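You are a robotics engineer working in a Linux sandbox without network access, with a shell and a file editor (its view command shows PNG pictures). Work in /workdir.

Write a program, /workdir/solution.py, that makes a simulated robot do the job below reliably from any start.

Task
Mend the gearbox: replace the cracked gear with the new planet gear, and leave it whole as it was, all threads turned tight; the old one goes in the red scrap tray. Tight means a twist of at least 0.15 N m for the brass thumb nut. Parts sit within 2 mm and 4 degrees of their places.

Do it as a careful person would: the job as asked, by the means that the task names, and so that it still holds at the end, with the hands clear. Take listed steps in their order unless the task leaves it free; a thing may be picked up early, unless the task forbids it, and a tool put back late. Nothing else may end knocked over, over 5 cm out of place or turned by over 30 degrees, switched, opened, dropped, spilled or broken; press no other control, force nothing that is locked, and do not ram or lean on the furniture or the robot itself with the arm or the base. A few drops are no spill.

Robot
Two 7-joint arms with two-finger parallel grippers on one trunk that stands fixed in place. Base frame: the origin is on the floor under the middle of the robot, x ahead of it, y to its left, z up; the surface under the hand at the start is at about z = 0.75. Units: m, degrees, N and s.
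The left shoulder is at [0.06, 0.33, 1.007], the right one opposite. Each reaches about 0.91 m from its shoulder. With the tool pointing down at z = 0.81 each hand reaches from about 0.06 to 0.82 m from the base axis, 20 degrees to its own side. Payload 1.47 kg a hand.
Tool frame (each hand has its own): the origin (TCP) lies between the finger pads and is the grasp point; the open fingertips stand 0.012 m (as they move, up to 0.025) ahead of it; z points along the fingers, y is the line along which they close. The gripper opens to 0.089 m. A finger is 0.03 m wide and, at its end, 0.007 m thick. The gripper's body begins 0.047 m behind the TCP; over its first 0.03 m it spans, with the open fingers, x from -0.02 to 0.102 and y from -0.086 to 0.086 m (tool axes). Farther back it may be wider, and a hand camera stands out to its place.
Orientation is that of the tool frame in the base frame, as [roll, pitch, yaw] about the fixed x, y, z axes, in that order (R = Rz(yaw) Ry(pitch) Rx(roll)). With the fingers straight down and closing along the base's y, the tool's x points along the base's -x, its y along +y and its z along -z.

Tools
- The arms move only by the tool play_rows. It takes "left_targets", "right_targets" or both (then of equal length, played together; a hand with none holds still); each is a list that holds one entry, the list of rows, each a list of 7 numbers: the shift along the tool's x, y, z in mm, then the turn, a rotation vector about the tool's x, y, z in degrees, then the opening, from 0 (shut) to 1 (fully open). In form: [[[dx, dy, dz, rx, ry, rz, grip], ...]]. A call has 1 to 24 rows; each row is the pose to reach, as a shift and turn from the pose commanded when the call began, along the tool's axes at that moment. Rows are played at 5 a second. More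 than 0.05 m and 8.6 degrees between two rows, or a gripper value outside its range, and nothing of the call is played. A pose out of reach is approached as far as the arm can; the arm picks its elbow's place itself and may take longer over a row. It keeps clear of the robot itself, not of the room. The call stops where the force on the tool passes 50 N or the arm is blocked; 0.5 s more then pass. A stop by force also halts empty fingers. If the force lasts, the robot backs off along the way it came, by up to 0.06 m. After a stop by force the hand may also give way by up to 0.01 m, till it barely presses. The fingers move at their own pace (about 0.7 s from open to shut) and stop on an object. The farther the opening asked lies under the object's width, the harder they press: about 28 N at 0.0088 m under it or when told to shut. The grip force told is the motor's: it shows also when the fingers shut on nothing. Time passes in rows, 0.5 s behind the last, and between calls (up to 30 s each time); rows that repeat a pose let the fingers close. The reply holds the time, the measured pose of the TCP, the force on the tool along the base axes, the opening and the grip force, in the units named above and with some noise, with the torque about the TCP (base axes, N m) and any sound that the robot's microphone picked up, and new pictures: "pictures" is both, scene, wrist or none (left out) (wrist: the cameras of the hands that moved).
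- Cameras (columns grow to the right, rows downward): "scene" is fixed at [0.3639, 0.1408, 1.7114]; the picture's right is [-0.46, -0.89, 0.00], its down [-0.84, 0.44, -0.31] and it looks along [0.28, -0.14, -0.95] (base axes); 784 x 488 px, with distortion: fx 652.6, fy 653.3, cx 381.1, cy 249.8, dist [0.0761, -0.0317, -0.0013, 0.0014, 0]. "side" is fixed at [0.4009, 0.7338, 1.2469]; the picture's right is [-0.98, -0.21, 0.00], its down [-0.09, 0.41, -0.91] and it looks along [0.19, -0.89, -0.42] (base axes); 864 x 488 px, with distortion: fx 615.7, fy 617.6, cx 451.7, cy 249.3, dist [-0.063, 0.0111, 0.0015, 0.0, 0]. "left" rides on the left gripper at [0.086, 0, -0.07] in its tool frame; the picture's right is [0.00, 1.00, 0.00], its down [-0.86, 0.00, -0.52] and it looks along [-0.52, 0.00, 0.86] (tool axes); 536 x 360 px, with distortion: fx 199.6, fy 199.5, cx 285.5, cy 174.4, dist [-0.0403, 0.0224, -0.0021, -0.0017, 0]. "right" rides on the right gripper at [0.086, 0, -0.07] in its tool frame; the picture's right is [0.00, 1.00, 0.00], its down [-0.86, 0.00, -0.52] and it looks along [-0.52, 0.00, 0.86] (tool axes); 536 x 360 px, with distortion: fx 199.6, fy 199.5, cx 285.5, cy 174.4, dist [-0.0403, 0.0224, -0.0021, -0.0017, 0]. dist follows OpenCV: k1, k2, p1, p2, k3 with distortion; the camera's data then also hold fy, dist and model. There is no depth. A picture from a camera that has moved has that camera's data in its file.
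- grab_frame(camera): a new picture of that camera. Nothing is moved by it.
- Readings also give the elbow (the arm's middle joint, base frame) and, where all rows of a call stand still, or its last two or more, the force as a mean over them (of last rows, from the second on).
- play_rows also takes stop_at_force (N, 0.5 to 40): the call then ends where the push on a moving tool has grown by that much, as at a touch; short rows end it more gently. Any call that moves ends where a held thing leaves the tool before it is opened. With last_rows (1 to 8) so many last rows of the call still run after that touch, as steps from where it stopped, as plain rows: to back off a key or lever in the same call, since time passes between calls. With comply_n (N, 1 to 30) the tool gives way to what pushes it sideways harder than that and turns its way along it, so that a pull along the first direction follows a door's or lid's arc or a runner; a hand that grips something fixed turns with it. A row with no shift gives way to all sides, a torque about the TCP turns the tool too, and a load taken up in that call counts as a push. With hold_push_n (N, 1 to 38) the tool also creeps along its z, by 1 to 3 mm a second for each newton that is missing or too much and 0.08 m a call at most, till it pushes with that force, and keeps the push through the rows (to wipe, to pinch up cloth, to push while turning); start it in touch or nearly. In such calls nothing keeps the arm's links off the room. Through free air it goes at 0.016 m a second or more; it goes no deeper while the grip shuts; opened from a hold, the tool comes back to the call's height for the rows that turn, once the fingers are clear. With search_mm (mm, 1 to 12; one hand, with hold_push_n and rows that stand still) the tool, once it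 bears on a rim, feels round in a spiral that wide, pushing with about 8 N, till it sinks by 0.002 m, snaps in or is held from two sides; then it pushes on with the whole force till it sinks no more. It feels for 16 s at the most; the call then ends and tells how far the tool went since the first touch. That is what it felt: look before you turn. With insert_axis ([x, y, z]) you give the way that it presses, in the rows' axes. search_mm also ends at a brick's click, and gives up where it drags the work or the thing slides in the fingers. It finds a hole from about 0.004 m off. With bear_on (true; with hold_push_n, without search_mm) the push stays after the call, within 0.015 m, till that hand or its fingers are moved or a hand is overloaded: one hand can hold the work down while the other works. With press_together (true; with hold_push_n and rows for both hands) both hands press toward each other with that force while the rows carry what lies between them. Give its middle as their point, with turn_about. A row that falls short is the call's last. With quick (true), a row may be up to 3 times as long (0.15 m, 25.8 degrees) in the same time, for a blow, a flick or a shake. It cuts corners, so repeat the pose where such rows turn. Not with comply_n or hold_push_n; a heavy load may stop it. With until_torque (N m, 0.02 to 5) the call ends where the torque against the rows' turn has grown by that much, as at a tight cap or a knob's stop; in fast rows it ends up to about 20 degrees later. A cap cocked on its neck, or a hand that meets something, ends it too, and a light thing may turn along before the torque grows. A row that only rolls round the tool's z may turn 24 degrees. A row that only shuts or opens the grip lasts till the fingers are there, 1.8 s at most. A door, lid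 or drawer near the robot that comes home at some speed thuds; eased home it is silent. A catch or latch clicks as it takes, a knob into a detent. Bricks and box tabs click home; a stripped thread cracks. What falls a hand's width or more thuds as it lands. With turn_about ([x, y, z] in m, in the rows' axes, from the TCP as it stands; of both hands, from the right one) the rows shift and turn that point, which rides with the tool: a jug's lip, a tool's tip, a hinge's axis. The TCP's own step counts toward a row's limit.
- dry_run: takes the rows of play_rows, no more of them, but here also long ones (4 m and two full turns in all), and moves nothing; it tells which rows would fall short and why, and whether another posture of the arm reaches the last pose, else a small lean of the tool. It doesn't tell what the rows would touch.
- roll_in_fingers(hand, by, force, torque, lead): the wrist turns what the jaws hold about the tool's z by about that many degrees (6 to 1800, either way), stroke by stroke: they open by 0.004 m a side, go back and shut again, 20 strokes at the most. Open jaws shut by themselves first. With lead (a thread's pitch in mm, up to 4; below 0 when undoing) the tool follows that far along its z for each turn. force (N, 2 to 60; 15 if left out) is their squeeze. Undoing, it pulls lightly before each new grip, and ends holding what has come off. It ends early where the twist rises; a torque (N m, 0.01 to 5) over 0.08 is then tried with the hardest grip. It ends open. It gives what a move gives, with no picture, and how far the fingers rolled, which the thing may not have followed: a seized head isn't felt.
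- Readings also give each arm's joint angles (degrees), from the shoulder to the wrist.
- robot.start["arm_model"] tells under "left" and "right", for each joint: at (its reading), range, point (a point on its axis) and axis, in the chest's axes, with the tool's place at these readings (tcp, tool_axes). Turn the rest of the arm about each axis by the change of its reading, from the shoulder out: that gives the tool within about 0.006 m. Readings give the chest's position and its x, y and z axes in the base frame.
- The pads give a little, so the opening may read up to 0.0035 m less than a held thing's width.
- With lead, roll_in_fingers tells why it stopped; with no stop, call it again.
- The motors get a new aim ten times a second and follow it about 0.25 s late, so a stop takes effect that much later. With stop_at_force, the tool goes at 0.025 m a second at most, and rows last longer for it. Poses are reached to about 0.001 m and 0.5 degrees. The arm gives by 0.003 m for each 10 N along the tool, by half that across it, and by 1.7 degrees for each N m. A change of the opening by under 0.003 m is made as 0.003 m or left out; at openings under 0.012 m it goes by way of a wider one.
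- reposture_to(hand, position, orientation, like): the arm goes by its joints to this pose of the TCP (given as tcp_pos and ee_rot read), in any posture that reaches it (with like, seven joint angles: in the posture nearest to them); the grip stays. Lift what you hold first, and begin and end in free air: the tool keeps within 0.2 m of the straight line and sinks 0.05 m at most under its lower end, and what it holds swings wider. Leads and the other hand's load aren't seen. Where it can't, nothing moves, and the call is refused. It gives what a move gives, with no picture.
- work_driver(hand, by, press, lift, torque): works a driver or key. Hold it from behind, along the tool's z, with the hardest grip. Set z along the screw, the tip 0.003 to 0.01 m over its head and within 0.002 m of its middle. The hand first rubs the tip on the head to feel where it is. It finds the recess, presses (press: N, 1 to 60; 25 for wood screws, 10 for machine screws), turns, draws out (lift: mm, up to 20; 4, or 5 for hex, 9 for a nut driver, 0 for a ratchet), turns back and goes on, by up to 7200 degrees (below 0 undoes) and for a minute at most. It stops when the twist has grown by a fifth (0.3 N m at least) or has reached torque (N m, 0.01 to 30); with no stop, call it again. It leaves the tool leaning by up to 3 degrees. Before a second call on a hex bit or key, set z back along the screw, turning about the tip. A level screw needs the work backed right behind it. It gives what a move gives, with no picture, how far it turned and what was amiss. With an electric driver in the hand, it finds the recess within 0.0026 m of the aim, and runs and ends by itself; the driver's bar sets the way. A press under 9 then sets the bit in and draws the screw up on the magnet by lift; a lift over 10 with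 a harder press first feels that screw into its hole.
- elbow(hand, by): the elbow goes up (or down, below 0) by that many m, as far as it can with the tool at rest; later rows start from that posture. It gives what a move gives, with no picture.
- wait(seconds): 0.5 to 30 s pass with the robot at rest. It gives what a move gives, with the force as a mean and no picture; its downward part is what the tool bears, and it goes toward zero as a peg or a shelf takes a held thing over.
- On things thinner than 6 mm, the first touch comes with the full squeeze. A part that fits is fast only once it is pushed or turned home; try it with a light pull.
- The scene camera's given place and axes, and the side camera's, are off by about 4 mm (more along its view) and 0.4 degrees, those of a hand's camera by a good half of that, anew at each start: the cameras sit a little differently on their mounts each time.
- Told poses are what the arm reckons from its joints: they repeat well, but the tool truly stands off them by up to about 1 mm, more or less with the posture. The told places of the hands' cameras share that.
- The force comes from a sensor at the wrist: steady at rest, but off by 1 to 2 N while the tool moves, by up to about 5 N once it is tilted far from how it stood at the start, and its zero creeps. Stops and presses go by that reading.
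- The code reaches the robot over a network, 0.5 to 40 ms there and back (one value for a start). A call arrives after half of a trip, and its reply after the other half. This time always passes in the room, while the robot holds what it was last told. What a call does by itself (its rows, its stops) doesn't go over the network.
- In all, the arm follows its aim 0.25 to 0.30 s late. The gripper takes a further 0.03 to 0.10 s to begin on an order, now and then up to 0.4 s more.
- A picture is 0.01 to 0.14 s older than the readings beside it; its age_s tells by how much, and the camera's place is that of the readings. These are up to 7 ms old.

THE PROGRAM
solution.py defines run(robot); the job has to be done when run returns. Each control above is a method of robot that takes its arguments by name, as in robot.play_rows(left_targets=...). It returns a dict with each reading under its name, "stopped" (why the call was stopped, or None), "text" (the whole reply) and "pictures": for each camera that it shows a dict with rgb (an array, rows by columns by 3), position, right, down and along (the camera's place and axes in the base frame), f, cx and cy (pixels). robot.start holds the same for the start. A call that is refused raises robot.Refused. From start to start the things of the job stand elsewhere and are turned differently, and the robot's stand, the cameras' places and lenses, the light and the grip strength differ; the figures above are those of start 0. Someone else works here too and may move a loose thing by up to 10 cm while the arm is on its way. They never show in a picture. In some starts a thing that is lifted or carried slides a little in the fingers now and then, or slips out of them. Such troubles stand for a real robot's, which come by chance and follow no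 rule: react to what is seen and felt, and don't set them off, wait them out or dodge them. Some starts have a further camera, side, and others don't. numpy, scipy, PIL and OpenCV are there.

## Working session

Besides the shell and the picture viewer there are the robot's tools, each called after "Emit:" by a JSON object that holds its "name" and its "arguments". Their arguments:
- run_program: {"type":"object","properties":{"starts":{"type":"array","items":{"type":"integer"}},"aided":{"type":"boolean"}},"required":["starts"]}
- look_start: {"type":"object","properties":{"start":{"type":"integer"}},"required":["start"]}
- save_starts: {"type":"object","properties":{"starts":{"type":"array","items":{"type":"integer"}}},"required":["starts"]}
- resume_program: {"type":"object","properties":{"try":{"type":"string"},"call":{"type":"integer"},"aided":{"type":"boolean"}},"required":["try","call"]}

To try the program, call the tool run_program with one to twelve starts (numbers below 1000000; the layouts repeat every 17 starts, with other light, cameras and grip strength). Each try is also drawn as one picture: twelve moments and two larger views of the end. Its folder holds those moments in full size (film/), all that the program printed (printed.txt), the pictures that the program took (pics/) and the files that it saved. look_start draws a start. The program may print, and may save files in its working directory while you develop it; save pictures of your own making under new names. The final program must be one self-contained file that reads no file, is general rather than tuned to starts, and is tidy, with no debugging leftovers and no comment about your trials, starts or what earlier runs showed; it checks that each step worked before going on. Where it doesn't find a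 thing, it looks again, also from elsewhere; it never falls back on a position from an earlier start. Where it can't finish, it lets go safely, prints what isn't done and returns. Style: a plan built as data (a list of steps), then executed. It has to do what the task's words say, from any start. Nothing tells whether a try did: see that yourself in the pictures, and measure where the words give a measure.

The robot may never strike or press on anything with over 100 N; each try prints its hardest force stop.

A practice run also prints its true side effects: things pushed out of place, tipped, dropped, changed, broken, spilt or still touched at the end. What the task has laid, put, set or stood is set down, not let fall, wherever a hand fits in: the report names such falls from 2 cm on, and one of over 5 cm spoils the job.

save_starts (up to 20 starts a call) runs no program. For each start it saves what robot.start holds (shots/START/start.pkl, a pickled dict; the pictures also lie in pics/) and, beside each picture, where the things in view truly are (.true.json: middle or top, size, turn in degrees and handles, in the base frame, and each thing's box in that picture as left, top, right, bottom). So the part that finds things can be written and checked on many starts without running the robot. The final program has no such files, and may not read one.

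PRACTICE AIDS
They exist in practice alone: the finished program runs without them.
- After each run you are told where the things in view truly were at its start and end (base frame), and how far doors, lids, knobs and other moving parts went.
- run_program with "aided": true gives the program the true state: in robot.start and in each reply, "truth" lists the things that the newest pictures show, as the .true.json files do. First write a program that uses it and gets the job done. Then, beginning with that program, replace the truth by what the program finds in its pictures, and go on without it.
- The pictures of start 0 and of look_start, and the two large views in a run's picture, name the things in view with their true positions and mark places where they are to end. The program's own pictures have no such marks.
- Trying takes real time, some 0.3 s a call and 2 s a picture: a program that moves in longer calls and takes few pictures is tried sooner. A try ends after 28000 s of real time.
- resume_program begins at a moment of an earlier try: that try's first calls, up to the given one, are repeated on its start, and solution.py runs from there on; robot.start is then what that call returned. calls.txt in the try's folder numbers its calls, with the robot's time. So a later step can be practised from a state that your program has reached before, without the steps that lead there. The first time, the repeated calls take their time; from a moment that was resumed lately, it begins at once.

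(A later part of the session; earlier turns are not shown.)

```bash
cd /workdir && cat src/55_stray.py src/56_retrieve.py
```

```text
# ---------------------------------------------------------------- finding a part that has fallen

def votes_for(paint, view, rgb, size):
    """How each pixel speaks for (up to 1) or against (down to -1) a part of that paint, with a radius of `size` pixels."""
    hue, saturation, value = cv2.split(cv2.cvtColor(rgb / 255, cv2.COLOR_RGB2HSV))
    if paint == PALE:
        grey = rgb.mean(-1) * (saturation < 0.3) + 1
        ground = cv2.blur(morph(grey, cv2.MORPH_OPEN, 1.3 * size), (int(size),) * 2).clip(view.bench_grey)
        return morph(np.where(grey > 1, (6 * np.log(grey / ground) - 1).clip(-0.4, 1), -1), cv2.MORPH_CLOSE, 0.2 * size)
    tint = saturation * (3 - 2 * abs(wrap(hue - paint[0])) / paint[1]).clip(0, 1) * (value > 0.06)
    ground = cv2.medianBlur((255 * tint.clip(0, 1)).astype(np.uint8), 2 * int(2.5 * size) + 1) / 255
    votes = (8 * ((tint - ground) / (0.7 - ground).clip(0.2) - 0.25)).clip(-1, 1)
    if paint == BLUE:
        return votes
    glare = glaring(rgb) * (cv2.blur(rgb.min(-1), (int(5 * size),) * 2) < 170)
    halo = (6 * cv2.GaussianBlur(1.0 * (rgb.min(-1) > 235), (0, 0), 0.4 * size)).clip(0, 1)
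    return glare + (1 - glare) * votes * (1 - halo)


class Sight:
    """What one picture says about a part near `centre`, on a grid of cells square to the line of sight."""

    def __init__(self, shop, view, centre, half, cell, part, bodies, fine=3):
        along = centre - view.place
        right = np.cross(view.axes[:, 1], along)
        self.axes = np.array([v / np.linalg.norm(v) for v in (right, np.cross(along, right), along)]).T
        self.eye, self.scale, self.size = view.place, np.linalg.norm(along) / cell, 2 * int(half / cell)
        ticks = ((np.arange(self.size * fine) + 0.5) / fine - self.size / 2) * cell
        points = centre + np.stack(np.meshgrid(ticks, ticks), -1) @ self.axes[:, :2].T
        rgb, seen = view.sample(points)

        def in_cells(image):
            image = cv2.resize((image * seen * view.clear(points)).astype(np.float32), (self.size,) * 2, interpolation=cv2.INTER_AREA)
            return np.pad(image[1:-1, 1:-1], 1).ravel()

        bore = part.bore / cell * fine
        darker = morph(cv2.GaussianBlur(brightness(rgb), (0, 0), 0.4 * bore), cv2.MORPH_BLACKHAT, 1.7 * bore)
        self.spots = in_cells(np.tanh(2 * darker) - 0.4)
        votes = votes_for(part.paint, view, rgb, part.radius / cell * fine)
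        self.votes = in_cells(np.minimum(votes, ~shop.before_clutter(view.place, points)))
        self.depth = np.full(self.size ** 2, np.inf)
        for paint, body in bodies:
            cells, _, depth = self.cells(body)
            np.minimum.at(self.depth, cells, depth)
            if paint in (part.paint, PALE):
                self.votes[cells] = self.votes[cells].clip(max=0)

    def cells(self, points):
        """The cell in which each point lies, whether no known body hides it, and its depth."""
        x, y, depth = np.moveaxis((points - self.eye) @ self.axes, -1, 0)
        column, row = ((v / depth * self.scale + self.size / 2).clip(0, self.size - 1).astype(int) for v in (x, y))
        cells = row * self.size + column
        return cells, depth < self.depth[cells] + 0.002, depth

    def blobs(self, points, radius):
        """How much the picture has a patch of the part's paint, of a radius in cells, at each point."""
        paint = self.votes.clip(0).reshape(self.size, self.size)
        cells, visible, _ = self.cells(points)
        return (cv2.GaussianBlur(paint, (0, 0), 0.5 * radius) - cv2.GaussianBlur(paint, (0, 0), 1.5 * radius)).ravel()[cells] * visible

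    def outlines(self, clouds):
        """For each cloud of points, the sum of the votes of the cells in which it would show."""
        cells, visible, _ = self.cells(clouds)
        covered = np.zeros((len(clouds), self.size ** 2), np.float32)
        np.put_along_axis(covered, cells * visible, 1, axis=1)
        return covered @ self.votes

    def bores(self, mouths):
        """For each pair of ends of a bore, how well a dark spot shows at the one that faces the camera."""
        cells, visible, depth = self.cells(mouths)
        facing = (depth[:, ::-1] - depth) / np.linalg.norm(mouths[0, 0] - mouths[0, 1])
        return (self.spots[cells] * visible * (2 * facing - 0.4).clip(0, 1)).sum(1)


def likely_places(shop, part, views, near):
    """Where, on the bench round `near` or on the gearbox, the pictures agree on a patch of the part's paint."""
    cell, ticks = 0.0025, np.arange(-0.25, 0.25, 0.004)
    points = shop.centre + np.stack(np.meshgrid(ticks, ticks, np.arange(0.008, 0.105, 0.008)), -1).reshape(-1, 3)
    on_gearbox = points[np.linalg.norm((points - shop.centre)[:, :2], axis=1) < PLATE_RADIUS + 0.7 * part.radius]
    on_bench = points[points[:, 2] < shop.centre[2] + part.radius + 0.006] + at(near - shop.centre, 0)
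    points, bodies = np.vstack([on_gearbox, on_bench]), shop.bodies(part, 0.0012)
    score = sum(Sight(shop, view, at(near, shop.centre[2]), 0.3, cell, part, bodies, fine=1).blobs(points, part.radius / cell) for view in views)
    for _ in range(4):
        best = points[np.argmax(score)]
        score[np.linalg.norm(points - best, axis=1) < 1.5 * part.radius] = -np.inf
        yield best


def fit_pose(shop, part, views, guess):
    """The resting pose near `guess` that best fits the pictures: how well it does, the part's place, and its rotation."""
    bulk, cell, half = part.drums[0], 0.0009 + 0.04 * part.radius, 1.4 * part.radius + 0.015
    middle, size = UP * (bulk.low + bulk.high) / 2, 2 * int(half / cell)
    shape, mouths = surface(part.drums, cell) - middle, np.outer([0, part.height], UP) - middle
    face, bodies = surface((bulk._replace(low=0, high=0),), cell), shop.bodies(part, 0.75 * cell)
    sights = [Sight(shop, view, guess, half, cell, part, bodies) for view in views]
    area = np.pi * (bulk.radius ** 2 - bulk.inner ** 2) / cell ** 2

    def voxels(points):
        return tuple(np.moveaxis(((points - guess) / cell + size / 2).clip(0, size - 1).astype(int), -1, 0))

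    solid, around = np.zeros((size,) * 3, bool), np.vstack([points for _, points in bodies])
    if part.seat is not None:
        around = around[(np.linalg.norm((around - part.seat)[:, :2], axis=1) > part.radius) | (around[:, 2] < part.seat[2] - 0.001)]
    solid[voxels(around)] = True
    solid = np.pad(solid[1:-1, 1:-1, 1:-1], 1)

    def merit(poses, weight=1.0):
        """A pose is a place, a rotation vector, and a number for how much blur thickens the outline.

        What faces upward is lit best, and of a pale part little else shows.
        """
        places, axes = poses[:, None, :3], Rotation.from_rotvec(poses[:, 3:6]).as_matrix().transpose(0, 2, 1)
        growth = 1 + cell * (0.7 * np.tanh(poses[:, 6:, None]) - 0.4) / [bulk.radius, bulk.radius, (bulk.high - bulk.low) / 2]
        clouds, thick = places + shape @ axes, places + (shape * growth) @ axes + UP * 0.0012
        seen = np.mean([sight.outlines(thick) / area + 0.4 * sight.bores(places + mouths @ axes) for sight in sights], 0)
        if part.paint == PALE:
            upward = axes[:, 2, 2]
            top = places + (face * growth + np.sign(upward)[:, None, None] * (UP * bulk.high - middle)) @ axes
            seen += 0.35 * abs(upward) * np.mean([sight.outlines(top) / area for sight in sights], 0)
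        low = clouds[..., 2].min(1)
        sunk, raised = (shop.centre[2] - 0.002 - low).clip(0), (low - guess[2] + part.height / 2) / part.radius
        return seen - 100 * sunk - 0.11 * weight * raised - 1.5 * solid[voxels(0.9 * clouds + 0.1 * places + UP * cell)].mean(1)

    random = np.random.default_rng(0)
    poses = np.hstack([np.tile(guess, (48, 1)), Rotation.from_quat(random.normal(size=(48, 4))).as_rotvec(), np.zeros((48, 1))])
    scores, steps = merit(poses), np.repeat([0.003 + 0.05 * part.radius, 0.45, 1.5], [3, 3, 1])
    for count, spread in enumerate(np.geomspace(1, 0.05, 48)):
        kept = np.argsort(-scores)[:48 >> count // 12]
        tries = np.tile(poses[kept], (192 // len(kept), 1)) + spread * steps * random.normal(size=(192, 7))
        poses, scores = np.vstack([poses[kept], tries]), np.concatenate([scores[kept], merit(tries)])
        best = scores.reshape(-1, len(kept)).argmax(0) * len(kept) + np.arange(len(kept))
        poses, scores = poses[best], scores[best]
    pose = poses[np.argmax(scores)]
    rotation = Rotation.from_rotvec(pose[3:6])
    return merit(pose[None], weight=0)[0], pose[:3] - rotation.apply(middle), rotation


def survey(shop, point):
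    """Pictures of a place from four sides; of one on the bench, from sides where the gearbox does not hide it."""
    arm, views, height = shop.use(shop.main), [], shop.ceiling + 0.01
    arm.opening, point = 1.0, np.minimum(point, shop.centre + [0.1, 1, 1])
    yaws = [arm.yaw_at(point, swing) for swing in range(30, 301, 15)]
    open_sides = [yaw for yaw in yaws if not shop.hidden(eye_over(at(point - 0.035 * unit(yaw), height), yaw), point)]
    if len(open_sides) > 3 and point[2] < shop.centre[2] + PLATE_LOW:
        yaws = open_sides
    for index in np.linspace(0, len(yaws) - 1, 4).round().astype(int)[::-1 if arm.swing(arm.tip, arm.yaw) > 180 else 1]:
        with suppress(Again):       # a picture from as far as the hand got serves as well
            arm.travel(at(point - 0.035 * unit(yaws[index]), height), yaws[index])
        views.append(arm.look())
    return views


def find_stray(shop, part):
    """Look for a fallen part, first where it was lost, and learn how it lies. Tells whether it was found.

    A faint likeness will do only if nothing better shows anywhere, and no cover is left to look under.
    """
    least, best = 0.3 if shop.cover.fitted else 0.2, None
    for near in [part.place, *(shop.centre + np.array([[-0.12, 0, 0], [0, 0.15, 0], [0.05, -0.15, 0], [-0.25, 0, 0]]))]:
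        views = survey(shop, near)
        fits = [fit_pose(shop, part, views, guess) for guess in likely_places(shop, part, views, near)]
        score, place, rotation = max(fits, key=lambda fit: fit[0])
        middle = place + rotation.apply(UP * part.height / 2)
        if score < 0.15:
            continue
        if score < 0.3 or apart(middle, near) > 0.02:
            views += survey(shop, middle)
        second_score, place, rotation = fit_pose(shop, part, views, middle)
        if max(score, second_score) > least:
            least, best = max(score, second_score), (place, rotation, views)
            if least > 0.3:
                break
    if best:
        place, rotation, views = best
        part.lay(place, rotation)
        part.confirm(views)
    return best is not None

# ---------------------------------------------------------------- picking it up again

Pinch = namedtuple("Pinch", "cost arm tip yaw lean width")


def holds(part):
    """Where the pads can meet a fallen part: along what line, with what yaw, over what width, how high up, and at what cost.

    Round pieces are taken across; a part on its edge may also be taken by its faces, though it cannot be righted so.
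    """
    for drum in part.handles():
        line = part.posed(drum.off * unit(drum.heading) + np.outer(np.linspace(drum.low, drum.high, 11), UP))
        for yaw in heading(part.axis) + np.arange(0, 360, 10):
            skew = abs(part.axis @ unit(yaw + 90))
            if skew < 0.75:
                width = 2 * drum.radius * np.sqrt(1 - skew ** 2) + skew * (drum.high - drum.low)
                yield line, yaw, width, drum.radius, 150 * skew ** 2 + 50 * drum.off
    bulk, slant = part.drums[0], part.axis[2]
    if abs(slant) < 0.5:
        upward = (UP - slant * part.axis) / np.sqrt(1 - slant ** 2)
        line = part.posed(UP * (bulk.low + bulk.high) / 2) + np.outer(bulk.radius - np.linspace(0, 0.008, 11), upward)
        for yaw in heading(part.axis) + np.array([90, 270]):
            yield line, yaw, bulk.high - bulk.low + 0.008 * abs(slant), bulk.radius, 300


def pinches(shop, arm, part):
    """All poses in which the pads get one of those holds, priced by how firm it is and by how far they can right the part."""
    shifts = np.array(list(product((0, -5, 5, -9, 9, -12, 12, -14, 14), [0], (-2, 0, 1.2, 2.5, 5, 8, 12)))) / 1000
    for line, yaw, width, radius, price in holds(part):
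        for lean in range(arm.leans[0], arm.leans[1] + 1, 5):
            upright = lean + part.tipped(yaw)
            axes, put = pointing_down(yaw, lean).as_matrix(), part.put_lean(upright, arm.leans)
            x, _, z = np.moveaxis((line - line[5]) @ axes - shifts[:, None], -1, 0)
            hold = ((abs(x) < 0.0147) & (z < -0.0005)).mean(1) * np.linalg.norm(line[-1] - line[0])
            corner = shifts[:, 2] * np.cos(np.radians(put)) + (0.015 + np.sign(put) * shifts[:, 0]) * abs(np.sin(np.radians(put)))
            drop, left = (corner - radius).clip(0) + (corner - part.radius).clip(0), abs(upright - put)
            cost = (price + 0.1 / hold.clip(0.001) + 700 * abs(shifts[:, 0]) + 1500 * drop + 0.1 * (abs(lean) + abs(put))
                    + 0.8 * left + 20 * (left > 106) + 12 * part.tried(yaw, lean) + 60 * (arm is not shop.main))
            tips = line[5] + shifts @ axes.T
            above = tips[:, 2] - 0.015 * abs(np.sin(np.radians(lean))) > shop.centre[2] + 0.001
            for k in np.flatnonzero(above & (hold > 0.003)):
                yield Pinch(cost[k], arm, tips[k], yaw, lean, width)


def best_pinch(shop, part, squeeze=0.0):
    """The best pinch for which the hand has room, with the width to which it opens; None if there is none.

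    With `squeeze`, the fingers count on that much more room than there seems to be.
    """
    own, best, least = part.points(0.002), None, np.inf
    obstacles, close = shop.obstacles(but=part), shop.obstacles(but=part, step=0.0015)
    close = close[np.linalg.norm(close - own.mean(0), axis=1) < part.radius + 0.03]
    for cost, arm, tip, yaw, lean, width in sorted((p for arm in shop.arms for p in pinches(shop, arm, part)), key=lambda p: p.cost):
        if cost > least:
            break
        pose, tight = (tip, yaw, lean), (width + 0.002 - squeeze) / arm.STROKE
        for every in (101, 11, 1):
            room = hand_gaps(close[::every], *pose, tight).min(initial=0.013)
            total = cost + 2000 * (0.013 - room) + 0.04 / (room + 0.001) if room else np.inf
            if total >= least:
                break
        else:
            opening, back = tight + room / arm.STROKE, pointing_down(yaw, lean).apply(-UP)
            beside = own[(abs((own - tip) @ unit(yaw + 90)) > width / 2 + 0.003) | ((own - tip) @ back > 0.045)]
            if arm.reaches(*pose) and hand_gaps(beside, *pose, opening).min(initial=1) > 0.001 - squeeze / 5:
                way = [tip, *(tip + 0.04 * back + UP * height for height in (0, 0.025, 0.05))]
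                costs = [shop.pose_cost(arm, point, yaw, lean, opening, obstacles, wanted=0) for point in way]
                if total + max(costs) < least:
                    best, least = Pinch(cost, arm, tip, yaw, lean, max(opening * arm.STROKE, width + 0.002)), total + max(costs)
    return best


def take_stray(shop, part, pinch):
    """Go in along the fingers, shut them, and draw the part out: upward from the gearbox, backward from the bench."""
    _, arm, tip, yaw, lean, width = pinch
    back = pointing_down(yaw, lean).apply(-UP)
    shop.use(arm).opening = width / arm.STROKE
    arm.travel(at(tip + 0.04 * back, shop.ceiling + 0.02), yaw, lean)
    arm.lower(tip + 0.04 * back, yaw, lean)
    arm.move(tip + 0.008 * back, yaw, lean, step=0.01, stop_at_force=4)
    if arm.touch(tip, yaw, lean, force=3):
        arm.move(arm.tip + 0.001 * back, yaw, lean)
    arm.seize(part, 0.004, width - 0.001)
    if arm.move(arm.tip + 0.04 * (UP if tip[2] > shop.centre[2] + PLATE_TOP else back), yaw, lean, step=0.005, stop_at_force=12):
        arm.release()
        raise Again(f"{part.name} sticks")


def settle_gear(shop, gear):
    """Feel how far a gear has slid down its pin; one that has not reached the plate is taken out again."""
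    arm, (tip, yaw) = shop.use(shop.main), hub_grip(shop, gear)
    arm.opening = PIN_OPENING
    arm.travel(at(tip, shop.ceiling), yaw)
    if not arm.touch(tip - UP * 0.008, yaw):
        raise Again(f"{gear.name} is not on its pin")
    height = arm.lowest - TEETH_HEIGHT - gear.seat[2]
    arm.rise(shop.ceiling)
    if height < 0.002:
        gear.stand(gear.seat, fitted=True)
    else:
        gear.lay(gear.seat + UP * height, Rotation.identity())
        lift_out(shop, gear, tip + UP * height, yaw)
        shop.put_aside(arm)


def retrieve(shop, part):
    """See to a fallen part till it stands upright on the bench or is where it belongs; one out of reach stays astray."""
    for _ in range(12):
        if not find_stray(shop, part):
            part.covered = shop.cover.fitted
            if part.covered:
                return
            raise Halt(f"{part.name} is nowhere to be seen")
        upright = part.axis[2] > 0.94
        in_tray = shop.tray.place is not None and shop.tray.inside(part.points().mean(0))
        if isinstance(part, Gear) and part.on_pin():
            settle_gear(shop, part)
        elif upright and part.seat is not None and apart(part.place, part.seat) < 0.003 and -0.008 < (part.place - part.seat)[2] < 0.0035:
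            part.stand(part.seat, fitted=True)
        elif in_tray and part is shop.old_gear and not (part.fallen and len(part.pinched) < 3 and best_pinch(shop, part)):
            part.stand(part.place)
        elif upright and part.place[2] < shop.centre[2] + 0.0035 and not in_tray and shop.any_grip(part):
            part.stand(at(part.place, shop.centre[2]))
        else:
            pinch = best_pinch(shop, part)
            if pinch is None and not shop.cover.fitted:
                pinch = best_pinch(shop, part, squeeze=0.004)
            if pinch is None:
                part.covered = shop.cover.fitted
                return
            part.pinched.append((pinch.yaw, pinch.lean, part.axis[2]))
            take_stray(shop, part, pinch)
            shop.put_aside(pinch.arm)
        if not part.astray:
            return
        clear_hands(shop)
    raise Halt(f"{part.name} does not stay upright")
```

```bash
cd /workdir && cat src/60_steps.py src/70_plan.py
```

```text
# ---------------------------------------------------------------- the steps of the job

def tuck_elbows(shop):
    for arm in shop.arms:
        arm.tuck_elbow()


def find_gearbox(shop):
    """Pick out the blue cover, and choose the arm that is to work on the gearbox."""
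    def pictures():
        shop.use(None)
        yield shop.fixed_view()
        for arm in shop.arms:
            yield arm.look()
        for arm in shop.arms:
            point = np.array([0.55, 0.1 * arm.side, BENCH_Z + 0.3])
            shop.use(arm).travel(point, arm.yaw_at(point, 30))
            yield arm.look()

    for view in pictures():
        for place in shop.cover.hints(view, np.array([0.55, 0, BENCH_Z + COVER_TOP - COVER_HEIGHT]), 0.35):
            shop.centre = at(place, BENCH_Z)
            for arm in shop.arms:
                far_side = at(place + 0.025 * unit(heading(place - arm.shoulder)), shop.ceiling)
                if arm.reaches(far_side, arm.yaw_at(place, 30)):
                    shop.main, arm.leans, arm.most_swing = arm, (-60, 35), 360
                    return
    raise Halt("no gearbox is to be seen within reach")


def measure_gearbox(shop):
    """See the nuts from several sides and touch one: that gives the studs' places and the camera's true mount."""
    arm, sightings, ears = shop.use(shop.main), [], 0
    arm.opening, arm.mount, top = 0.6, np.zeros(6), None
    for swing in (30, 150, 270, 330, 210, 90):
        yaw = arm.yaw_at(shop.centre, swing)
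        arm.travel(at(shop.centre + 0.02 * unit(yaw), shop.ceiling), yaw)
        view = arm.look()
        for place in shop.cover.hints(view, shop.centre + UP * (COVER_TOP - COVER_HEIGHT), 0.03, 0.001)[:1]:
            top = at(place, shop.centre[2] + NUT_TOP)
            brass = Nut.colour(view.around(top, np.linspace(0.024, 0.036, 5))[0]).mean(1)
            shop.turn += wrap(ripple(brass, 3)[0] - shop.turn, 120)
            holes = [find_hole(view, stud, NUT_HOLE, 0.007, Nut.colour, rim=3.0) for stud in studs_of(top, shop.turn)]
            sightings += [(view, k, view.project(hole)) for k, hole in enumerate(holes) if hole is not None]
            ears += painted(view.around(at(top, shop.centre[2] + RING_TOP), [0.069, 0.071])[0], GREEN).mean(1)
            shop.centre = at(top, shop.centre[2])
        if len(sightings) >= 7:
            break
    else:
        raise Again("the nuts did not show clearly")
    _, top, shop.turn, _ = calibrate(sightings, top, shop.turn, 0.005)

    nut = min(studs_of(top, shop.turn), key=lambda stud: apart(stud, arm.shoulder))
    yaw = arm.yaw_at(nut, 30)
    arm.opening = 0.0
    arm.travel(at(nut, shop.ceiling), yaw)
    arm.lower(nut + UP * 0.008, yaw)
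    if not arm.touch(nut - UP * 0.008, yaw):
        raise Again("the nut was not where it seemed")
    top = at(top, arm.lowest)
    arm.rise(shop.ceiling)

    arm.mount, top, shop.turn, miss = calibrate(sightings, top, shop.turn, 0.0003)
    if miss > 2.5:
        raise Again("the pictures of the nuts do not agree")
    shop.centre, shop.ears = top - UP * NUT_TOP, ripple(ears, 2)[0]
    for number, nut in enumerate(shop.nuts):
        nut.seat = shop.stud(number, STUD_TOP)
        nut.stand(shop.stud(number, COVER_TOP), fitted=True)
    shop.cover.seat, shop.cover.turn = shop.centre + UP * PIN_TOP, shop.turn
    shop.cover.stand(shop.cover.seat, fitted=True)


def take_stock(shop):
    """Map the bench, find the tray and the new gear, and keep a place free for the cover."""
    views, wanted = [], (shop.tray, shop.new_gear)
    for view in shop.overviews(shop.main):
        views.append(view)
        shop.map_bench(views)
        for part in wanted:
            seen = [(apart(hint, view.place), hint) for view in views for hint in shop.hints(part, view)[:1]]
            part.place = min(seen, key=lambda s: s[0], default=(0, None))[1]
        if len(views) > 3 and all(part.place is not None for part in wanted):
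            for place, radius in [(part.place, part.radius) for part in wanted] + [(shop.centre, 0.075)]:
                shop.clutter &= shop.beyond(place, radius + 0.025)
            spot = shop.free_spot(shop.cover, shop.centre + [-0.03, 0, 0], lambda spot: shop.easy(shop.main, shop.cover, spot))
            if spot is not None:
                shop.kept[shop.cover] = spot
                return
    raise Halt("the scrap tray, the new gear or room for the cover is not to be seen")


def stroke_ends(arm, stud):
    """The least and the greatest yaw that the wrist allows over a stud."""
    return sorted(arm.yaw_at(stud, swing) for swing in (24, 336))


def on_thread(arm):
    """Pull lightly at the nut in the hand: one that is on its thread does not come along."""
    before = arm.tip
    arm.move(before + UP * 0.003)
    arm.held.fitted = arm.tip[2] - before[2] < 0.001
    if arm.held.fitted:
        arm.move(before)
    return arm.held.fitted


def grip_nut(shop, nut, yaw):
    """Take a nut that is on its stud, with the wrist rolled to `yaw`; if it is in the hand, it is let go first."""
    arm, tip = shop.use(shop.main), nut.place + UP * nut.clearance
    if arm.held:
        arm.held = None
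        arm.grip(nut.opening)
        arm.spin(yaw - arm.yaw)
        arm.move(tip, yaw, 0)
    else:
        arm.opening = nut.opening
        arm.travel(at(tip, shop.ceiling), yaw)
        arm.lower(tip, yaw)
    arm.seize(nut)


def turn_nut(shop, nut, yaw, **stops):
    """Turn the nut in the hand till the hand stands at `yaw`, following the thread."""
    arm = shop.main
    before = arm.yaw
    stopped = arm.spin(yaw - before, rise=THREAD_PITCH * (yaw - before) / 360, **stops)
    height = nut.place[2] + THREAD_PITCH * (arm.yaw - before) / 360
    nut.place = at(nut.place, np.clip(height, shop.centre[2] + COVER_TOP, shop.centre[2] + STUD_TOP))
    return stopped


def take_off_nut(shop, number):
    arm, nut = shop.main, shop.nuts[number]
    first, last = stroke_ends(arm, nut.seat)
    for _ in range(12):
        if not nut.fitted:
            return
        grip_nut(shop, nut, first)
        turn_nut(shop, nut, last)
        if not on_thread(arm):
            shop.put_aside(arm)
    raise Halt(f"{nut.name} does not come off")


def lift_out(shop, part, tip, yaw):
    """Take a part that sits on the pins, and draw it straight up."""
    arm = shop.use(shop.main)
    arm.opening = PIN_OPENING
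    arm.travel(at(tip, shop.ceiling), yaw)
    arm.lower(tip, yaw)
    arm.seize(part)
    part.fitted = False
    if arm.move(at(tip, shop.passing_height(arm)), yaw, 0, step=0.005, stop_at_force=12):
        part.astray = True
        arm.release()
        raise Again(f"{part.name} sticks")


def handy_yaw(arm, point, yaws):
    """Of several yaws, the one that needs the least roll from the wrist's rest."""
    return min((yaw for yaw in yaws if 12 <= arm.swing(point, yaw) <= 348), key=lambda yaw: arm.swing(point, yaw))


def take_off_cover(shop):
    arm, cover = shop.main, shop.cover
    if cover.fitted:
        yaw = handy_yaw(arm, shop.centre, shop.turn + np.array([0, 120, 240]))
        lift_out(shop, cover, cover.place + cover.grip_circle * unit(yaw) + UP * 0.0015, yaw)
        shop.put_aside(arm)


def look_into_gearbox(shop):
    """Pictures from straight above the gearbox, with the hand turned another way for each."""
    arm = shop.use(shop.main)
    for swing in (30, 150, 270):
        yaw, arm.opening = arm.yaw_at(shop.centre, swing), 0.6
        arm.travel(at(shop.centre + 0.06 * unit(yaw), shop.ceiling), yaw)
        yield arm.look()


def find_cracked_gear(shop):
    """The cracked gear is the one planet that has not the colour of the new one; the others show how the teeth mesh."""
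    old, new, seats = shop.old_gear, shop.new_gear, [shop.stud(k, PLATE_TOP) for k in range(3)]
    for view in look_into_gearbox(shop):
        faces = np.array([view.around(seat + UP * TEETH_HEIGHT, [0.012, 0.014])[0] for seat in seats])
        warmth = np.median((faces[..., 0] - faces[..., 2]) / (faces[..., 0] + 25), axis=(1, 2))
        gap, *sound = np.argsort(warmth)
        if warmth[sound[0]] > max(0.2, 2 * warmth[gap]):
            break
    else:
        raise Again("it is not clear which gear is the cracked one")
    shop.gap, old.seat, new.seat = int(gap), seats[gap], seats[gap]
    old.stand(old.seat, fitted=True)
    one, other = (new.teeth(view, seats[k]) - shop.turn - 120 * k for k in sound)
    new.mesh = one + wrap(other - one, new.PITCH) / 2


def hub_grip(shop, gear):
    """Fingertips and yaw for a gear that is down on its pin; the gear learns how it must sit in the fingers for that."""
    arm, seat, outward = shop.main, gear.seat, shop.turn + 120 * shop.gap
    yaw = handy_yaw(arm, seat, [outward, outward + 180])
    gear.set_back, gear.swing = abs(gear.set_back) * (1 if yaw == outward else -1), arm.swing(seat, yaw)
    return seat - gear.set_back * unit(yaw) + UP * (TEETH_HEIGHT + 0.003), yaw


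def in_tray(shop):
    """Look whether the cracked gear lies in the tray."""
    tray, gear, view = shop.tray, shop.old_gear, shop.locate(shop.tray)
    return tray.holds(view, gear) or gear.measure(view, tray.place + UP * TRAY_FLOOR, 0.025) is not None


def scrap_cracked_gear(shop):
    arm, gear, tray = shop.main, shop.old_gear, shop.tray
    if in_tray(shop) and not gear.fitted:
        return
    if gear.fitted:
        lift_out(shop, gear, *hub_grip(shop, gear))
        if shop.best_grip(arm, tray, 0) is None:
            shop.put_aside(arm, shop.arms)
    if not arm.held:
        gear.swing = 35.0
        shop.locate(gear)
        grips = (shop.best_grip(arm, gear, lean) for lean in LEANS for arm in shop.arms if shop.best_grip(arm, tray, lean))
        grip = next(filter(None, grips), None)
        if grip is None:
            shop.fetch(gear)
            shop.put_aside(shop.main, shop.arms)
            raise Again("no hand reached both the cracked gear and the tray")
        shop.take(gear, grip)
        arm = grip.arm
    _, _, tip, yaw, lean = shop.best_grip(arm, tray, round(arm.lean / 5) * 5)
    arm.travel(at(tip, shop.passing_height(arm)), yaw, lean)
    found = tray.measure(arm.glance(), tray.place, 0.02)
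    if found is None:
        raise Again("the tray is not where it was")
    tray.place, tray.turn = found
    shop.set_down(arm, tray.place + UP * TRAY_FLOOR)
    if not in_tray(shop):
        raise Again("the cracked gear is not to be seen in the tray")


def study_grasp(arm):
    """See how the part in the hand lies in the fingers."""
    found = arm.held.measure_held(arm.glance(), *arm.grasp())
    if found is None:
        raise Again(f"{arm.held.name} does not lie right in the fingers")
    arm.note_grasp(*found)


def present(shop, place, yaw):
    """Bring the part in the main hand over a place, just above the studs, and take a last look at it."""
    arm = shop.main
    arm.travel(at(arm.tip_for(place, yaw), shop.passing_height(arm)), yaw)
    study_grasp(arm)


def feel_for_hole(arm, radius):
    arm.play([np.zeros(6)] * 4, hold_push_n=4, search_mm=radius)


def mesh_gear(arm, seat, yaw):
    """Push the gear in the hand down its pin, turning it a little either way while it rests on the teeth of the others.

    Once among the teeth it is not lifted again, for the loose ring gear would come along.
    """
    for nudge in (0, 3, -3, 6, -6, 9, -9):
        height = arm.grasp()[0][2] - seat[2]
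        if height < 0.002:
            return
        if nudge:
            height += 0.0015 * (height > TEETH_HEIGHT - 0.0015)
            arm.move(arm.tip_for(seat + UP * height, yaw + nudge), yaw + nudge, 0)
        arm.touch(arm.tip - UP * (height + 0.003), yaw + nudge, force=7)
    if arm.grasp()[0][2] - seat[2] > 0.002:
        raise Again("the new gear does not go down on its pin")


def fit_new_gear(shop):
    arm, gear, seat = shop.main, shop.new_gear, shop.new_gear.seat
    if gear.fitted:
        return
    _, yaw = hub_grip(shop, gear)
    shop.fetch(gear)
    present(shop, seat, yaw)
    yaw += wrap(gear.mesh - arm.lag, gear.PITCH)
    aim = arm.tip_for(seat, yaw)
    arm.move(at(aim, arm.tip[2]), yaw, 0)
    arm.lower(aim + UP * (PIN_TOP - PLATE_TOP + 0.004), yaw)
    arm.touch(aim - UP * 0.003, yaw)
    if arm.tip[2] - aim[2] > TEETH_HEIGHT + 0.004:
        feel_for_hole(arm, 2)
    mesh_gear(arm, seat, yaw)
    arm.release()
    gear.place, gear.fitted = seat, arm.touch(arm.tip - UP * 0.006, arm.yaw) and arm.lowest < seat[2] + TEETH_HEIGHT + 0.002
    gear.astray = not gear.fitted
    arm.rise(shop.ceiling)
    if gear.astray:
        raise Again("the new gear does not sit on the plate")


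def fit_cover(shop):
    arm, cover, seat = shop.main, shop.cover, shop.cover.seat
    if cover.fitted:
        return
    yaw = handy_yaw(arm, seat, shop.turn + np.array([0, 120, 240]))
    cover.swing = arm.swing(seat, yaw)
    shop.fetch(cover)
    as_it_was = shop.turn - arm.lag
    if arm.reaches(arm.tip_for(seat, as_it_was), as_it_was):
        yaw = as_it_was
    present(shop, seat, yaw)
    yaw += wrap(shop.turn - yaw - arm.lag, 120)
    lean = arm.upright if abs(arm.upright) > 1.5 else 0
    aim = arm.tip_for(seat, yaw, lean)
    arm.move(at(aim, arm.tip[2] - 0.001), yaw, lean)
    arm.touch(aim - UP * 0.003, yaw, lean)
    if arm.tip[2] - aim[2] > 0.002:
        feel_for_hole(arm, 3)
        arm.touch(at(arm.tip, aim[2] - 0.003), yaw, lean)
    if arm.tip[2] - aim[2] > 0.002:
        raise Again("the cover does not go down on the studs")
    arm.release()
    arm.rise(shop.centre[2] + STUD_TOP + 0.015)
    top = shop.centre + UP * COVER_TOP
    arm.opening = 0.0
    arm.move(at(top, arm.tip[2]), yaw, 0)
    cover.fitted = arm.touch(top - UP * 0.005, yaw, force=4) and arm.lowest < top[2] + 0.002
    cover.place, cover.turn, cover.astray = seat, shop.turn, not cover.fitted
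    arm.rise(shop.ceiling)
    if cover.astray:
        raise Again("the cover does not sit on the pins")


def start_nut(shop, nut, stud):
    """Set the nut in the hand on its stud and turn it till it has caught the thread."""
    arm, missed = shop.main, False
    last, first = stroke_ends(arm, stud)
    for _ in range(4):
        present(shop, stud, first)
        aim = arm.tip_for(stud, first)
        arm.move(aim + UP * 0.008, first, 0)
        if not arm.touch(aim - UP * 0.005, first, force=2):
            break
        if arm.tip[2] - aim[2] > 0.0015:
            arm.offset[2] += arm.tip[2] - aim[2]    # it has slid down in the fingers, and so seemed to lie off to one side
            study_grasp(arm)
            arm.move(arm.tip_for(stud, first), first, 0)
        if missed:
            feel_for_hole(arm, 3)
        arm.play([[0, 0, 1, 0, 0, 0]])
        nut.place, missed = stud, True
        turn_nut(shop, nut, last, until_torque=0.1)
        if on_thread(arm):
            return
    raise Again(f"{nut.name} did not catch its thread")


def twist_home(arm):
    """Tighten in small steps. Returns the greatest twist felt, which stays small if the nut is not yet down."""
    most = 0.0
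    for count in range(16):
        arm.spin(-4, step=2)
        twist = arm.read("torque")[2]
        if twist > TWIST or (most > 0.17 and twist < most - 0.02) or (count > 9 and most < 0.05):
            return max(most, twist)
        most = max(most, twist)
    return most


def screw_on_nut(shop, number):
    arm, nut = shop.main, shop.nuts[number]
    last, first = stroke_ends(arm, nut.seat)
    if nut.fitted:
        grip_nut(shop, nut, first)
        turn_nut(shop, nut, last, until_torque=0.1)
        on_thread(arm)
    else:
        nut.swing = arm.swing(nut.seat, first)
        shop.fetch(nut)
    if not nut.fitted:
        start_nut(shop, nut, nut.seat)
    for _ in range(12):
        grip_nut(shop, nut, first)
        if turn_nut(shop, nut, last, until_torque=0.1):
            if arm.yaw - last < 70:
                grip_nut(shop, nut, first)
            if twist_home(arm) > 0.165:
                break
    else:
        raise Halt(f"{nut.name} does not get tight")
    if nut.place[2] > shop.centre[2] + COVER_TOP + 0.0015:
        take_off_nut(shop, number)
        raise Again(f"{nut.name} jammed before it was down")
    arm.held = None
    arm.grip(nut.opening)
    arm.rise(shop.ceiling)


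def look_over(shop):
    """Check that every nut shows where it belongs, and that the cracked gear is still in the tray."""
    scrap_cracked_gear(shop)
    unseen = shop.nuts
    for view in look_into_gearbox(shop):
        unseen = [nut for nut in unseen if nut.measure(view, at(nut.seat, shop.centre[2] + COVER_TOP), 0.004) is None]
        if not unseen:
            return
    raise Halt(f"{unseen[0].name} does not show in its place")


def stand_back(shop):
    shop.use(None)

# ---------------------------------------------------------------- the plan

def make_plan(swapped=False):
    """The job as a list of steps: what each does, the function that does it, and that function's arguments.

    With `swapped`, the new gear is in already, and the gearbox is only opened and closed once more.
    """
    prepare = [
        ("tuck the elbows in", tuck_elbows),
        ("find the gearbox", find_gearbox),
        ("measure the gearbox", measure_gearbox),
        ("find the tray, the new gear and room to work", take_stock),
    ]
    open_up = [
        *[(f"take off nut {k + 1}", take_off_nut, k) for k in range(3)],
        ("take off the cover", take_off_cover),
    ]
    swap = [
        ("find the cracked gear", find_cracked_gear),
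        ("put the cracked gear in the tray", scrap_cracked_gear),
        ("fit the new gear", fit_new_gear),
    ]
    close_up = [
        ("put the cover back", fit_cover),
        *[(f"screw on nut {k + 1} and tighten it", screw_on_nut, k) for k in range(3)],
        ("look the work over", look_over),
        ("stand back", stand_back),
    ]
    return open_up + close_up if swapped else prepare + open_up + swap + close_up


def clear_hands(shop):
    """Bring both hands up out of the work, empty and at ease: what they hold is put down on the bench."""
    for arm in shop.arms:
        if arm.held and arm.held.fitted:
            arm.release()
        if shop.centre is not None and arm.tip[2] < shop.ceiling - 0.003:
            arm.rise(shop.ceiling, stop_at_force=15)
        if arm.cramped:
            arm.park()
            arm.tuck_elbow()
        if arm.held:
            arm.held.astray = True
            shop.put_aside(arm)


def attempt(shop, step, arguments):
    """Do one step with empty hands and nothing lying astray, and try afresh after a mishap."""
    for _ in range(8):
        try:
            clear_hands(shop)
            for part in shop.parts:
                if part.astray and not (part.covered and shop.cover.fitted):
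                    retrieve(shop, part)
            return step(shop, *arguments)
        except Again as mishap:
            reason = mishap
            print(f"trying again: {mishap}")
    raise Halt(reason)


def give_up(shop):
    """Let go of everything, on the bench or else on whatever is below, and stand back."""
    troubles = (Again, Halt, shop.robot.Refused)
    with suppress(*troubles):
        clear_hands(shop)
    for arm in shop.arms:
        with suppress(*troubles):
            if arm.held:
                arm.move(at(arm.tip, BENCH_Z), step=0.005, stop_at_force=3)
                arm.release()
        with suppress(*troubles):
            arm.park()


def run(robot):
    shop, plan, reopened = Workshop(robot), make_plan(), 0
    while plan:
        _, step, *arguments = plan[0]
        try:
            attempt(shop, step, arguments)
            plan.pop(0)
        except (Halt, robot.Refused) as reason:
            if isinstance(reason, Trapped) and reopened < 2:
                print(f"opening the gearbox again: {reason}")
                plan, reopened = make_plan(swapped=True), reopened + 1
            else:
                give_up(shop)
                print(f"stopped: {reason}; not done: {', '.join(name for name, *_ in plan)}")
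                return
    print("the gearbox is mended")
```

```bash
cd /workdir && cat lg.sh && ./lg.sh 031_start0 567 633 'ring' | cut -c1-200 | head -90; ls runs | tail -15; ls runs/031_start0
```

```text
#!/bin/bash
# lg.sh run from to [truthregex]
sed -n "$2,$3p" runs/$1/log.txt | sed -E "s/ play / /; s/ j\[[^]]*\]//; s/ the commanded.*//; s/\|\| stopped in row ([0-9]+) \(left hand\): the force.*/STOP\1/; s/^ +truth.*(${4:-ring ge} \[[^]]*\] [^;]*;).*/      T \1/; s/ \[[0-9.]+s\]$//; s/-0\.0/0/g; s/([ \[])0\.0/\10/g; s/, /,/g; s/^ +/ /" | cut -c1-${W:-190}
 truth sun gea [586,30,811] -99/0; planet  [616,30,811] 18/0; planet  [525,159,762] -141/0; planet  [571,4,811] -101/0; ring ge [586,29,811] -86/0; gearbox [527,-120,756] -105/0; brass t [64
 #401 t759 l n2 [0,0,0,0,0,-44.9,1.0] -> [491.6,154.2,900.1] [-179.7,0,-125.3] F[-0.4,0.4,-0.9] T03 w88.8 
 #402 t761 l n7 [0.1,-49.4,0.3,-0.1,-0.1,-45.1,1.0] -> [531.5,126.0,899.7] [179.8,0.1,-80.0] F[0.3,-0.1,-0.5] T02 w88.3 
 #403 t762 l n2 [0,0,0,0,0,0,1.0] -> [531.4,126.0,899.6] [179.9,0,-80.0] F[-0.2,-0.2,-0.7] T03 w88.3 pictures=wrist
 truth sun gea [586,30,811] -99/0; planet  [616,30,811] 18/0; planet  [525,159,762] -141/0; planet  [571,4,811] -101/0; ring ge [586,29,811] -86/0; gearbox [527,-120,756] -105/0; brass t [64
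 #404 t763 l n2 [0,0,0,0,0,-44.9,1.0] -> [531.3,126.0,900.2] [179.8,0.1,-34.9] F[0.2,0,-1.0] T03 w88.8 
 #405 t764 l n6 [0.2,-49.3,0,0,0.1,-45.0,1.0] -> [560.5,165.7,900.0] [179.8,0.1,9.8] F[0.1,0,-1.0] T02 w88.3 
 #406 t765 l n2 [0,0,0,0,0,0,1.0] -> [560.4,165.7,900.0] [179.9,0.1,9.7] F[0.1,0,-1.1] T02 w88.3 pictures=wrist
 truth sun gea [586,30,811] -99/0; planet  [616,30,811] 18/0; planet  [525,159,762] -141/0; planet  [571,4,811] -101/0; ring ge [586,29,811] -86/0; gearbox [527,-120,756] -105/0; brass t [64
 #407 t767 l n7 [-35.1,-35.0,0.1,0,0,-44.8,1.0] -> [518.9,194.5,899.8] [179.9,0,54.7] F[-0.3,-0.1,-1.3] T02 w88.3 
 #408 t768 l n2 [0,0,0,0,0,-45.2,1.0] -> [519.3,194.1,899.7] [-179.9,-0.1,100.0] F[0.1,-0.3,-1.1] T03 w88.3 
 #409 t769 l n1 [0,0.1,0,0,0,0,1.0] -> [519.3,193.8,899.8] [180.0,-0.1,99.7] F[0.2,-0.3,-1.4] T03 w88.3 
 #410 t770 l n2 [0,0,0,0,0,0,1.0] -> [519.3,193.8,899.8] [180.0,-0.1,99.7] F[0.1,-0.2,-1.4] T02 w88.3 pictures=wrist
 truth sun gea [586,30,811] -99/0; planet  [616,30,811] 18/0; planet  [525,159,762] -141/0; planet  [571,4,811] -101/0; ring ge [586,29,811] -86/0; gearbox [527,-120,756] -105/0; brass t [64
 survey(,[525.6 159.8 752.4]) = (pic400,pic403,pic406,pic410)
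 fit_pose(,new gear,(pic400,pic403,pic406,pic410),[523.6 157.8 759.7]) = (1.118,[524.6 158.5 752.2],axis[01 0.12 0.99])
 fit_pose(,new gear,(pic400,pic403,pic406,pic410),[543.6 173.8 775.7]) = (1.019,[524.3 158.7 751.9],axis[05 07 1.  ])
 fit_pose(,new gear,(pic400,pic403,pic406,pic410),[543.6 393.8 775.7]) = (0.1175,[546.  396.8 770.1],axis[ 0.93 03  0.35])
 fit_pose(,new gear,(pic400,pic403,pic406,pic410),[643.6 149.8 767.7]) = (06034,[660.8  97.3 771.8],axis[-0.63  0.71 -0.29])
 fit_pose(,new gear,(pic400,pic403,pic406,pic410),[524.7 159.7 762.1]) = (1.103,[524.3 158.8 752.3],axis[09 06 0.99])
 retrieve(,new gear) = None
PRINT ROUND the new gear ok
 #411 t790 l n7 [-24.1,-13.8,10.0,0,0,45.2,0.4] -> [510.3,168.4,889.6] [-179.8,0,54.9] F[-0.2,0.1,-0.9] T01 w35.7 
 #412 t791 l n4 [0,0,0,0,0,87.6,0.4] -> [510.3,168.1,889.6] [-179.9,-0.1,-33.2] F[0.1,0,-1.1] T02 w35.7 
 #413 t792 l n1 [0,0.1,0,0,0,0,0.4] -> [510.7,168.4,889.7] [180.0,-0.1,-33.0] F[0.2,0.3,-0.9] T02 w35.7 
 #414 t793 l n2 [0,0,0,0,0,0,0.4] -> [510.7,168.4,889.8] [180.0,-0.1,-33.0] F[0,0.1,-0.8] T02 w35.7 pictures=wrist
 truth sun gea [586,30,811] -99/0; planet  [616,30,811] 18/0; planet  [525,159,762] -141/0; planet  [571,4,811] -101/0; ring ge [586,29,811] -86/0; gearbox [527,-120,756] -105/0; brass t [64
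 teeth(new gear,pic414,[524.4 159.5 751.7]) = -1.33
 measure(new gear,pic414,[524.3 158.8 751.7],0.018) = ([524.4 159.5 751.7],-1.33)
 look_closely(,new gear,[524.3 158.8 751.7]) = (pic414,True)
 locate(,new gear) = pic414
 #415 t794 l n1 [19.5,-0.5,0,0,0,-1.3,0.3] -> [527.0,157.6,889.5] [180.0,-0.2,-31.5] F[0.5,0,-1.0] T02 w29.7 
 #416 t799 l n10 [-0.1,0,99.0,0,0,0,0.3] -> [526.9,158.4,790.2] [180.0,-0.1,-31.5] F[0.4,-0.5,-0.6] T02 w29.7 stop_at_force=6
 #417 t801 l n11 [0,0.1,10.9,0,0,0,0.3] -> [526.9,158.3,786.8] [180.0,-0.1,-31.5] F[0.5,0,-0.8] T01 w29.7 stop_at_force=2.5 STOP7
 #418 t801 l n1 [0.2,0.3,-2.0,0,-0.1,0.1,0.3] -> [526.4,157.3,788.7] [180.0,-0.1,-31.5] F[0.5,0.1,-1.2] T02 w29.7 
 #419 t802 l n1 [0,0,0,0,0,0,0] -> [526.6,157.6,788.7] [180.0,-0.1,-31.5] F[0.2,0,-1.1] T02 w17.9 
 take(,new gear,(0.4115,left,[526.9 157.9 751.7],148.4,0)) = None
 #420 t804 l n3 [0,0.3,-89.5,0,0.1,-0.1,0] -> [526.8,157.5,878.5] [180.0,-0.1,-31.5] F[0.4,-0.7,-1.3] T02 w17.9 
 #421 t805 l n4 [92.9,65.5,0.2,0,-0.1,28.7,0] -> [572.2,52.4,878.1] [179.9,0.1,-60.2] F[0.5,0.5,-1.1] T02 w17.9 
 #422 t805 grab  camera=left || taken
 truth sun gea [586,30,811] -99/0; planet  [616,30,811] 18/0; planet  [572,54,852] -169/0; planet  [571,4,811] -101/0; ring ge [586,29,811] -86/0; gearbox [527,-120,756] -105/0; brass t [646
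 teeth(new gear,pic422,[571.5  53.7 842.5]) = -9.188
 measure(new gear,pic422,[571.1  55.2 842.5],0.007) = ([571.5  53.7 842.5],-9.188)
 measure_held(new gear,pic422,[571.1  55.2 842.5],-30.03) = ([571.5  53.7 842.5],-9.188)
 study_grasp(left) = None
 present(,[570.6  56.  800.7],119.8) = None
 #423 t806 l n1 [-1.7,-0.3,0.2,0,0,0.7,0] -> [571.3,54.6,877.5] [180.0,0,-60.9] F[0.1,-0.1,-1.5] T02 w17.9 
 #424 t807 l n2 [0,0,16.8,0,0,0,0] -> [571.2,54.2,860.2] [180.0,0,-61.0] F[0.2,-0.1,-0.9] T02 w17.9 stop_at_force=6
 #425 t811 l n14 [0.2,0.1,14.9,0,0,0,0] -> [571.5,54.3,847.6] [180.0,0,-60.9] F[0.7,-0.4,-0.2] T01 w17.9 stop_at_force=2.5 STOP14
 #426 t813 l n15 [0,0,14.3,0,0,0,0] -> [571.7,54.2,847.6] [180.0,0,-60.9] F[0.4,-0.1,0] T02 w17.9 stop_at_force=7 STOP7
 #427 t813 l n1 [-0.7,0.2,-1.5,0,0,-3.0,0] -> [571.4,54.8,848.7] [-180.0,-0.1,-58.0] F[2.2,-0.6,-1.4] T03 w17.9 
 #428 t816 l n16 [0.1,-0.2,16.2,0,0,0,0] -> [571.7,54.1,846.7] [-179.9,-0.2,-58.1] F[2.8,-1.5,-1.1] T03 w17.9 stop_at_force=7 STOP8
 #429 t816 l n1 [-0.9,0.2,-1.5,-0.1,-0.2,5.8,0] -> [571.3,54.9,847.4] [180.0,-0.2,-64.0] F[3.9,-2.9,-2.3] T01 w17.9 
 #430 t818 l n15 [0,-0.3,15.7,0,0,0,0] -> [571.5,54.2,846.9] [180.0,-0.1,-63.9] F[3.4,-1.7,-1.2] T01 w17.9 stop_at_force=7 STOP7
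 #431 t819 l n2 [-0.6,0,-1.5,0,-0.1,-9.0,0] -> [571.5,54.7,848.7] [-179.9,0,-55.1] F[4.6,-3.3,-2.2] T03 w17.9 
 #432 t822 l n16 [0.2,-0.2,14.8,0,0,0,0] -> [571.9,54.2,846.7] [-179.9,-0.2,-55.1] F[3.2,-2.6,-1.2] T03 w17.9 stop_at_force=7 STOP9
 #433 t822 l n2 [-0.9,0.5,-1.5,-0.1,-0.2,11.8,0] -> [571.2,54.9,848.4] [179.9,-0.2,-66.9] F[4.9,-4.2,-2.0] T02 w17.9 
 #434 t824 l n15 [0,-0.2,14.7,0,0,0,0] -> [571.2,54.9,847.7] [179.9,-0.3,-67.0] F[2.9,-2.8,-0.8] T02 w17.9 stop_at_force=7 STOP7
 #435 t826 l n3 [0.1,-0.1,-1.5,0.1,-0.3,-15.1,0] -> [571.6,54.7,848.5] [-179.8,0.1,-51.7] F[5.6,-4.7,-3.2] T02 w17.9 
 #436 t830 l n16 [0.2,-0.2,16.6,0,0,0,0] -> [571.5,54.8,837.4] [-179.9,0.1,-51.8] F[2.9,-3.5,-0.2] T01 w17.9 stop_at_force=7 STOP16
 #437 t831 l n1 [0,0,0,0,0,0,0.3] -> [571.5,54.8,837.2] [-179.9,0.2,-51.8] F[0.4,0,-0.4] T02 w29.7 
 #438 t832 l n7 [-0.1,0,6.2,-0.1,0.1,0,0.3] -> [570.0,55.9,835.9] [-180.0,0.6,-51.8] F[0.6,-1.2,-1.1] T02 w29.7 stop_at_force=2.5 STOP5
 #439 t834 l n2 [-0.6,0,-53.8,0,0,0,0.3] -> [570.1,57.0,889.4] [179.9,0.6,-51.8] F[0.2,0.2,-1.1] T0.0 w29.7 
 #440 t835 l n4 [0,0,0,0,0,73.2,0.4] -> [570.3,56.9,889.7] [179.4,0.3,-125.0] F[0.4,-0.2,-0.7] T02 w35.7 
 #441 t837 l n7 [-134.9,-21.8,0.2,0.6,-0.1,45.0,0.4] -> [665.5,154.8,889.0] [-179.7,-0.2,-169.9] F[0.3,0,-0.8] T01 w35.7 
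 #442 t838 l n2 [0,0,0,0,0,0,0.4] -> [665.3,155.0,888.9] [-179.8,-0.2,-169.8] F[0.1,-0.2,-0.9] T02 w35.7 pictures=wrist
 truth sun gea [586,30,811] -41/0; planet  [616,30,811] -21/0; planet  [571,56,811] 157/0; planet  [571,4,811] -144/0; ring ge [580,41,818] -96/8; gearbox [527,-120,756] -105/0; brass t [646
030_start68
030_start69
030_start70
030_start71
030_start72
030_start73
030_start74
031_start0
031_start1
031_start12
031_start13
031_start14
031_start16
031_start4
031_start8
calls.txt
film
film.png
log.txt
p11.pkl
p14.pkl
p212.pkl
p216.pkl
p23.pkl
p232.pkl
p242.pkl
p25.pkl
p250.pkl
p254.pkl
p266.pkl
p269.pkl
p27.pkl
p272.pkl
p276.pkl
p29.pkl
p302.pkl
p305.pkl
p308.pkl
p312.pkl
p339.pkl
p342.pkl
p345.pkl
p349.pkl
p352.pkl
p364.pkl
p367.pkl
p370.pkl
p374.pkl
p400.pkl
p403.pkl
p406.pkl
p410.pkl
p414.pkl
p422.pkl
p442.pkl
p454.pkl
p457.pkl
p460.pkl
p464.pkl
p486.pkl
p489.pkl
p492.pkl
p496.pkl
p5.pkl
p522.pkl
p525.pkl
p528.pkl
p532.pkl
p536.pkl
p548.pkl
p551.pkl
p554.pkl
p558.pkl
p570.pkl
p573.pkl
p576.pkl
p580.pkl
p598.pkl
p601.pkl
p604.pkl
p608.pkl
p622.pkl
p625.pkl
p628.pkl
p632.pkl
p654.pkl
p657.pkl
p660.pkl
p664.pkl
p666.pkl
p669.pkl
p673.pkl
p677.pkl
p7.pkl
p702.pkl
p705.pkl
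p708.pkl
p712.pkl
p735.pkl
p738.pkl
p741.pkl
p745.pkl
p748.pkl
p760.pkl
p763.pkl
p766.pkl
p770.pkl
pics
printed.txt
solution.py
state0.txt
state1.txt
state10.txt
state2.txt
state3.txt
state4.txt
state5.txt
state6.txt
state7.txt
state8.txt
state9.txt
```

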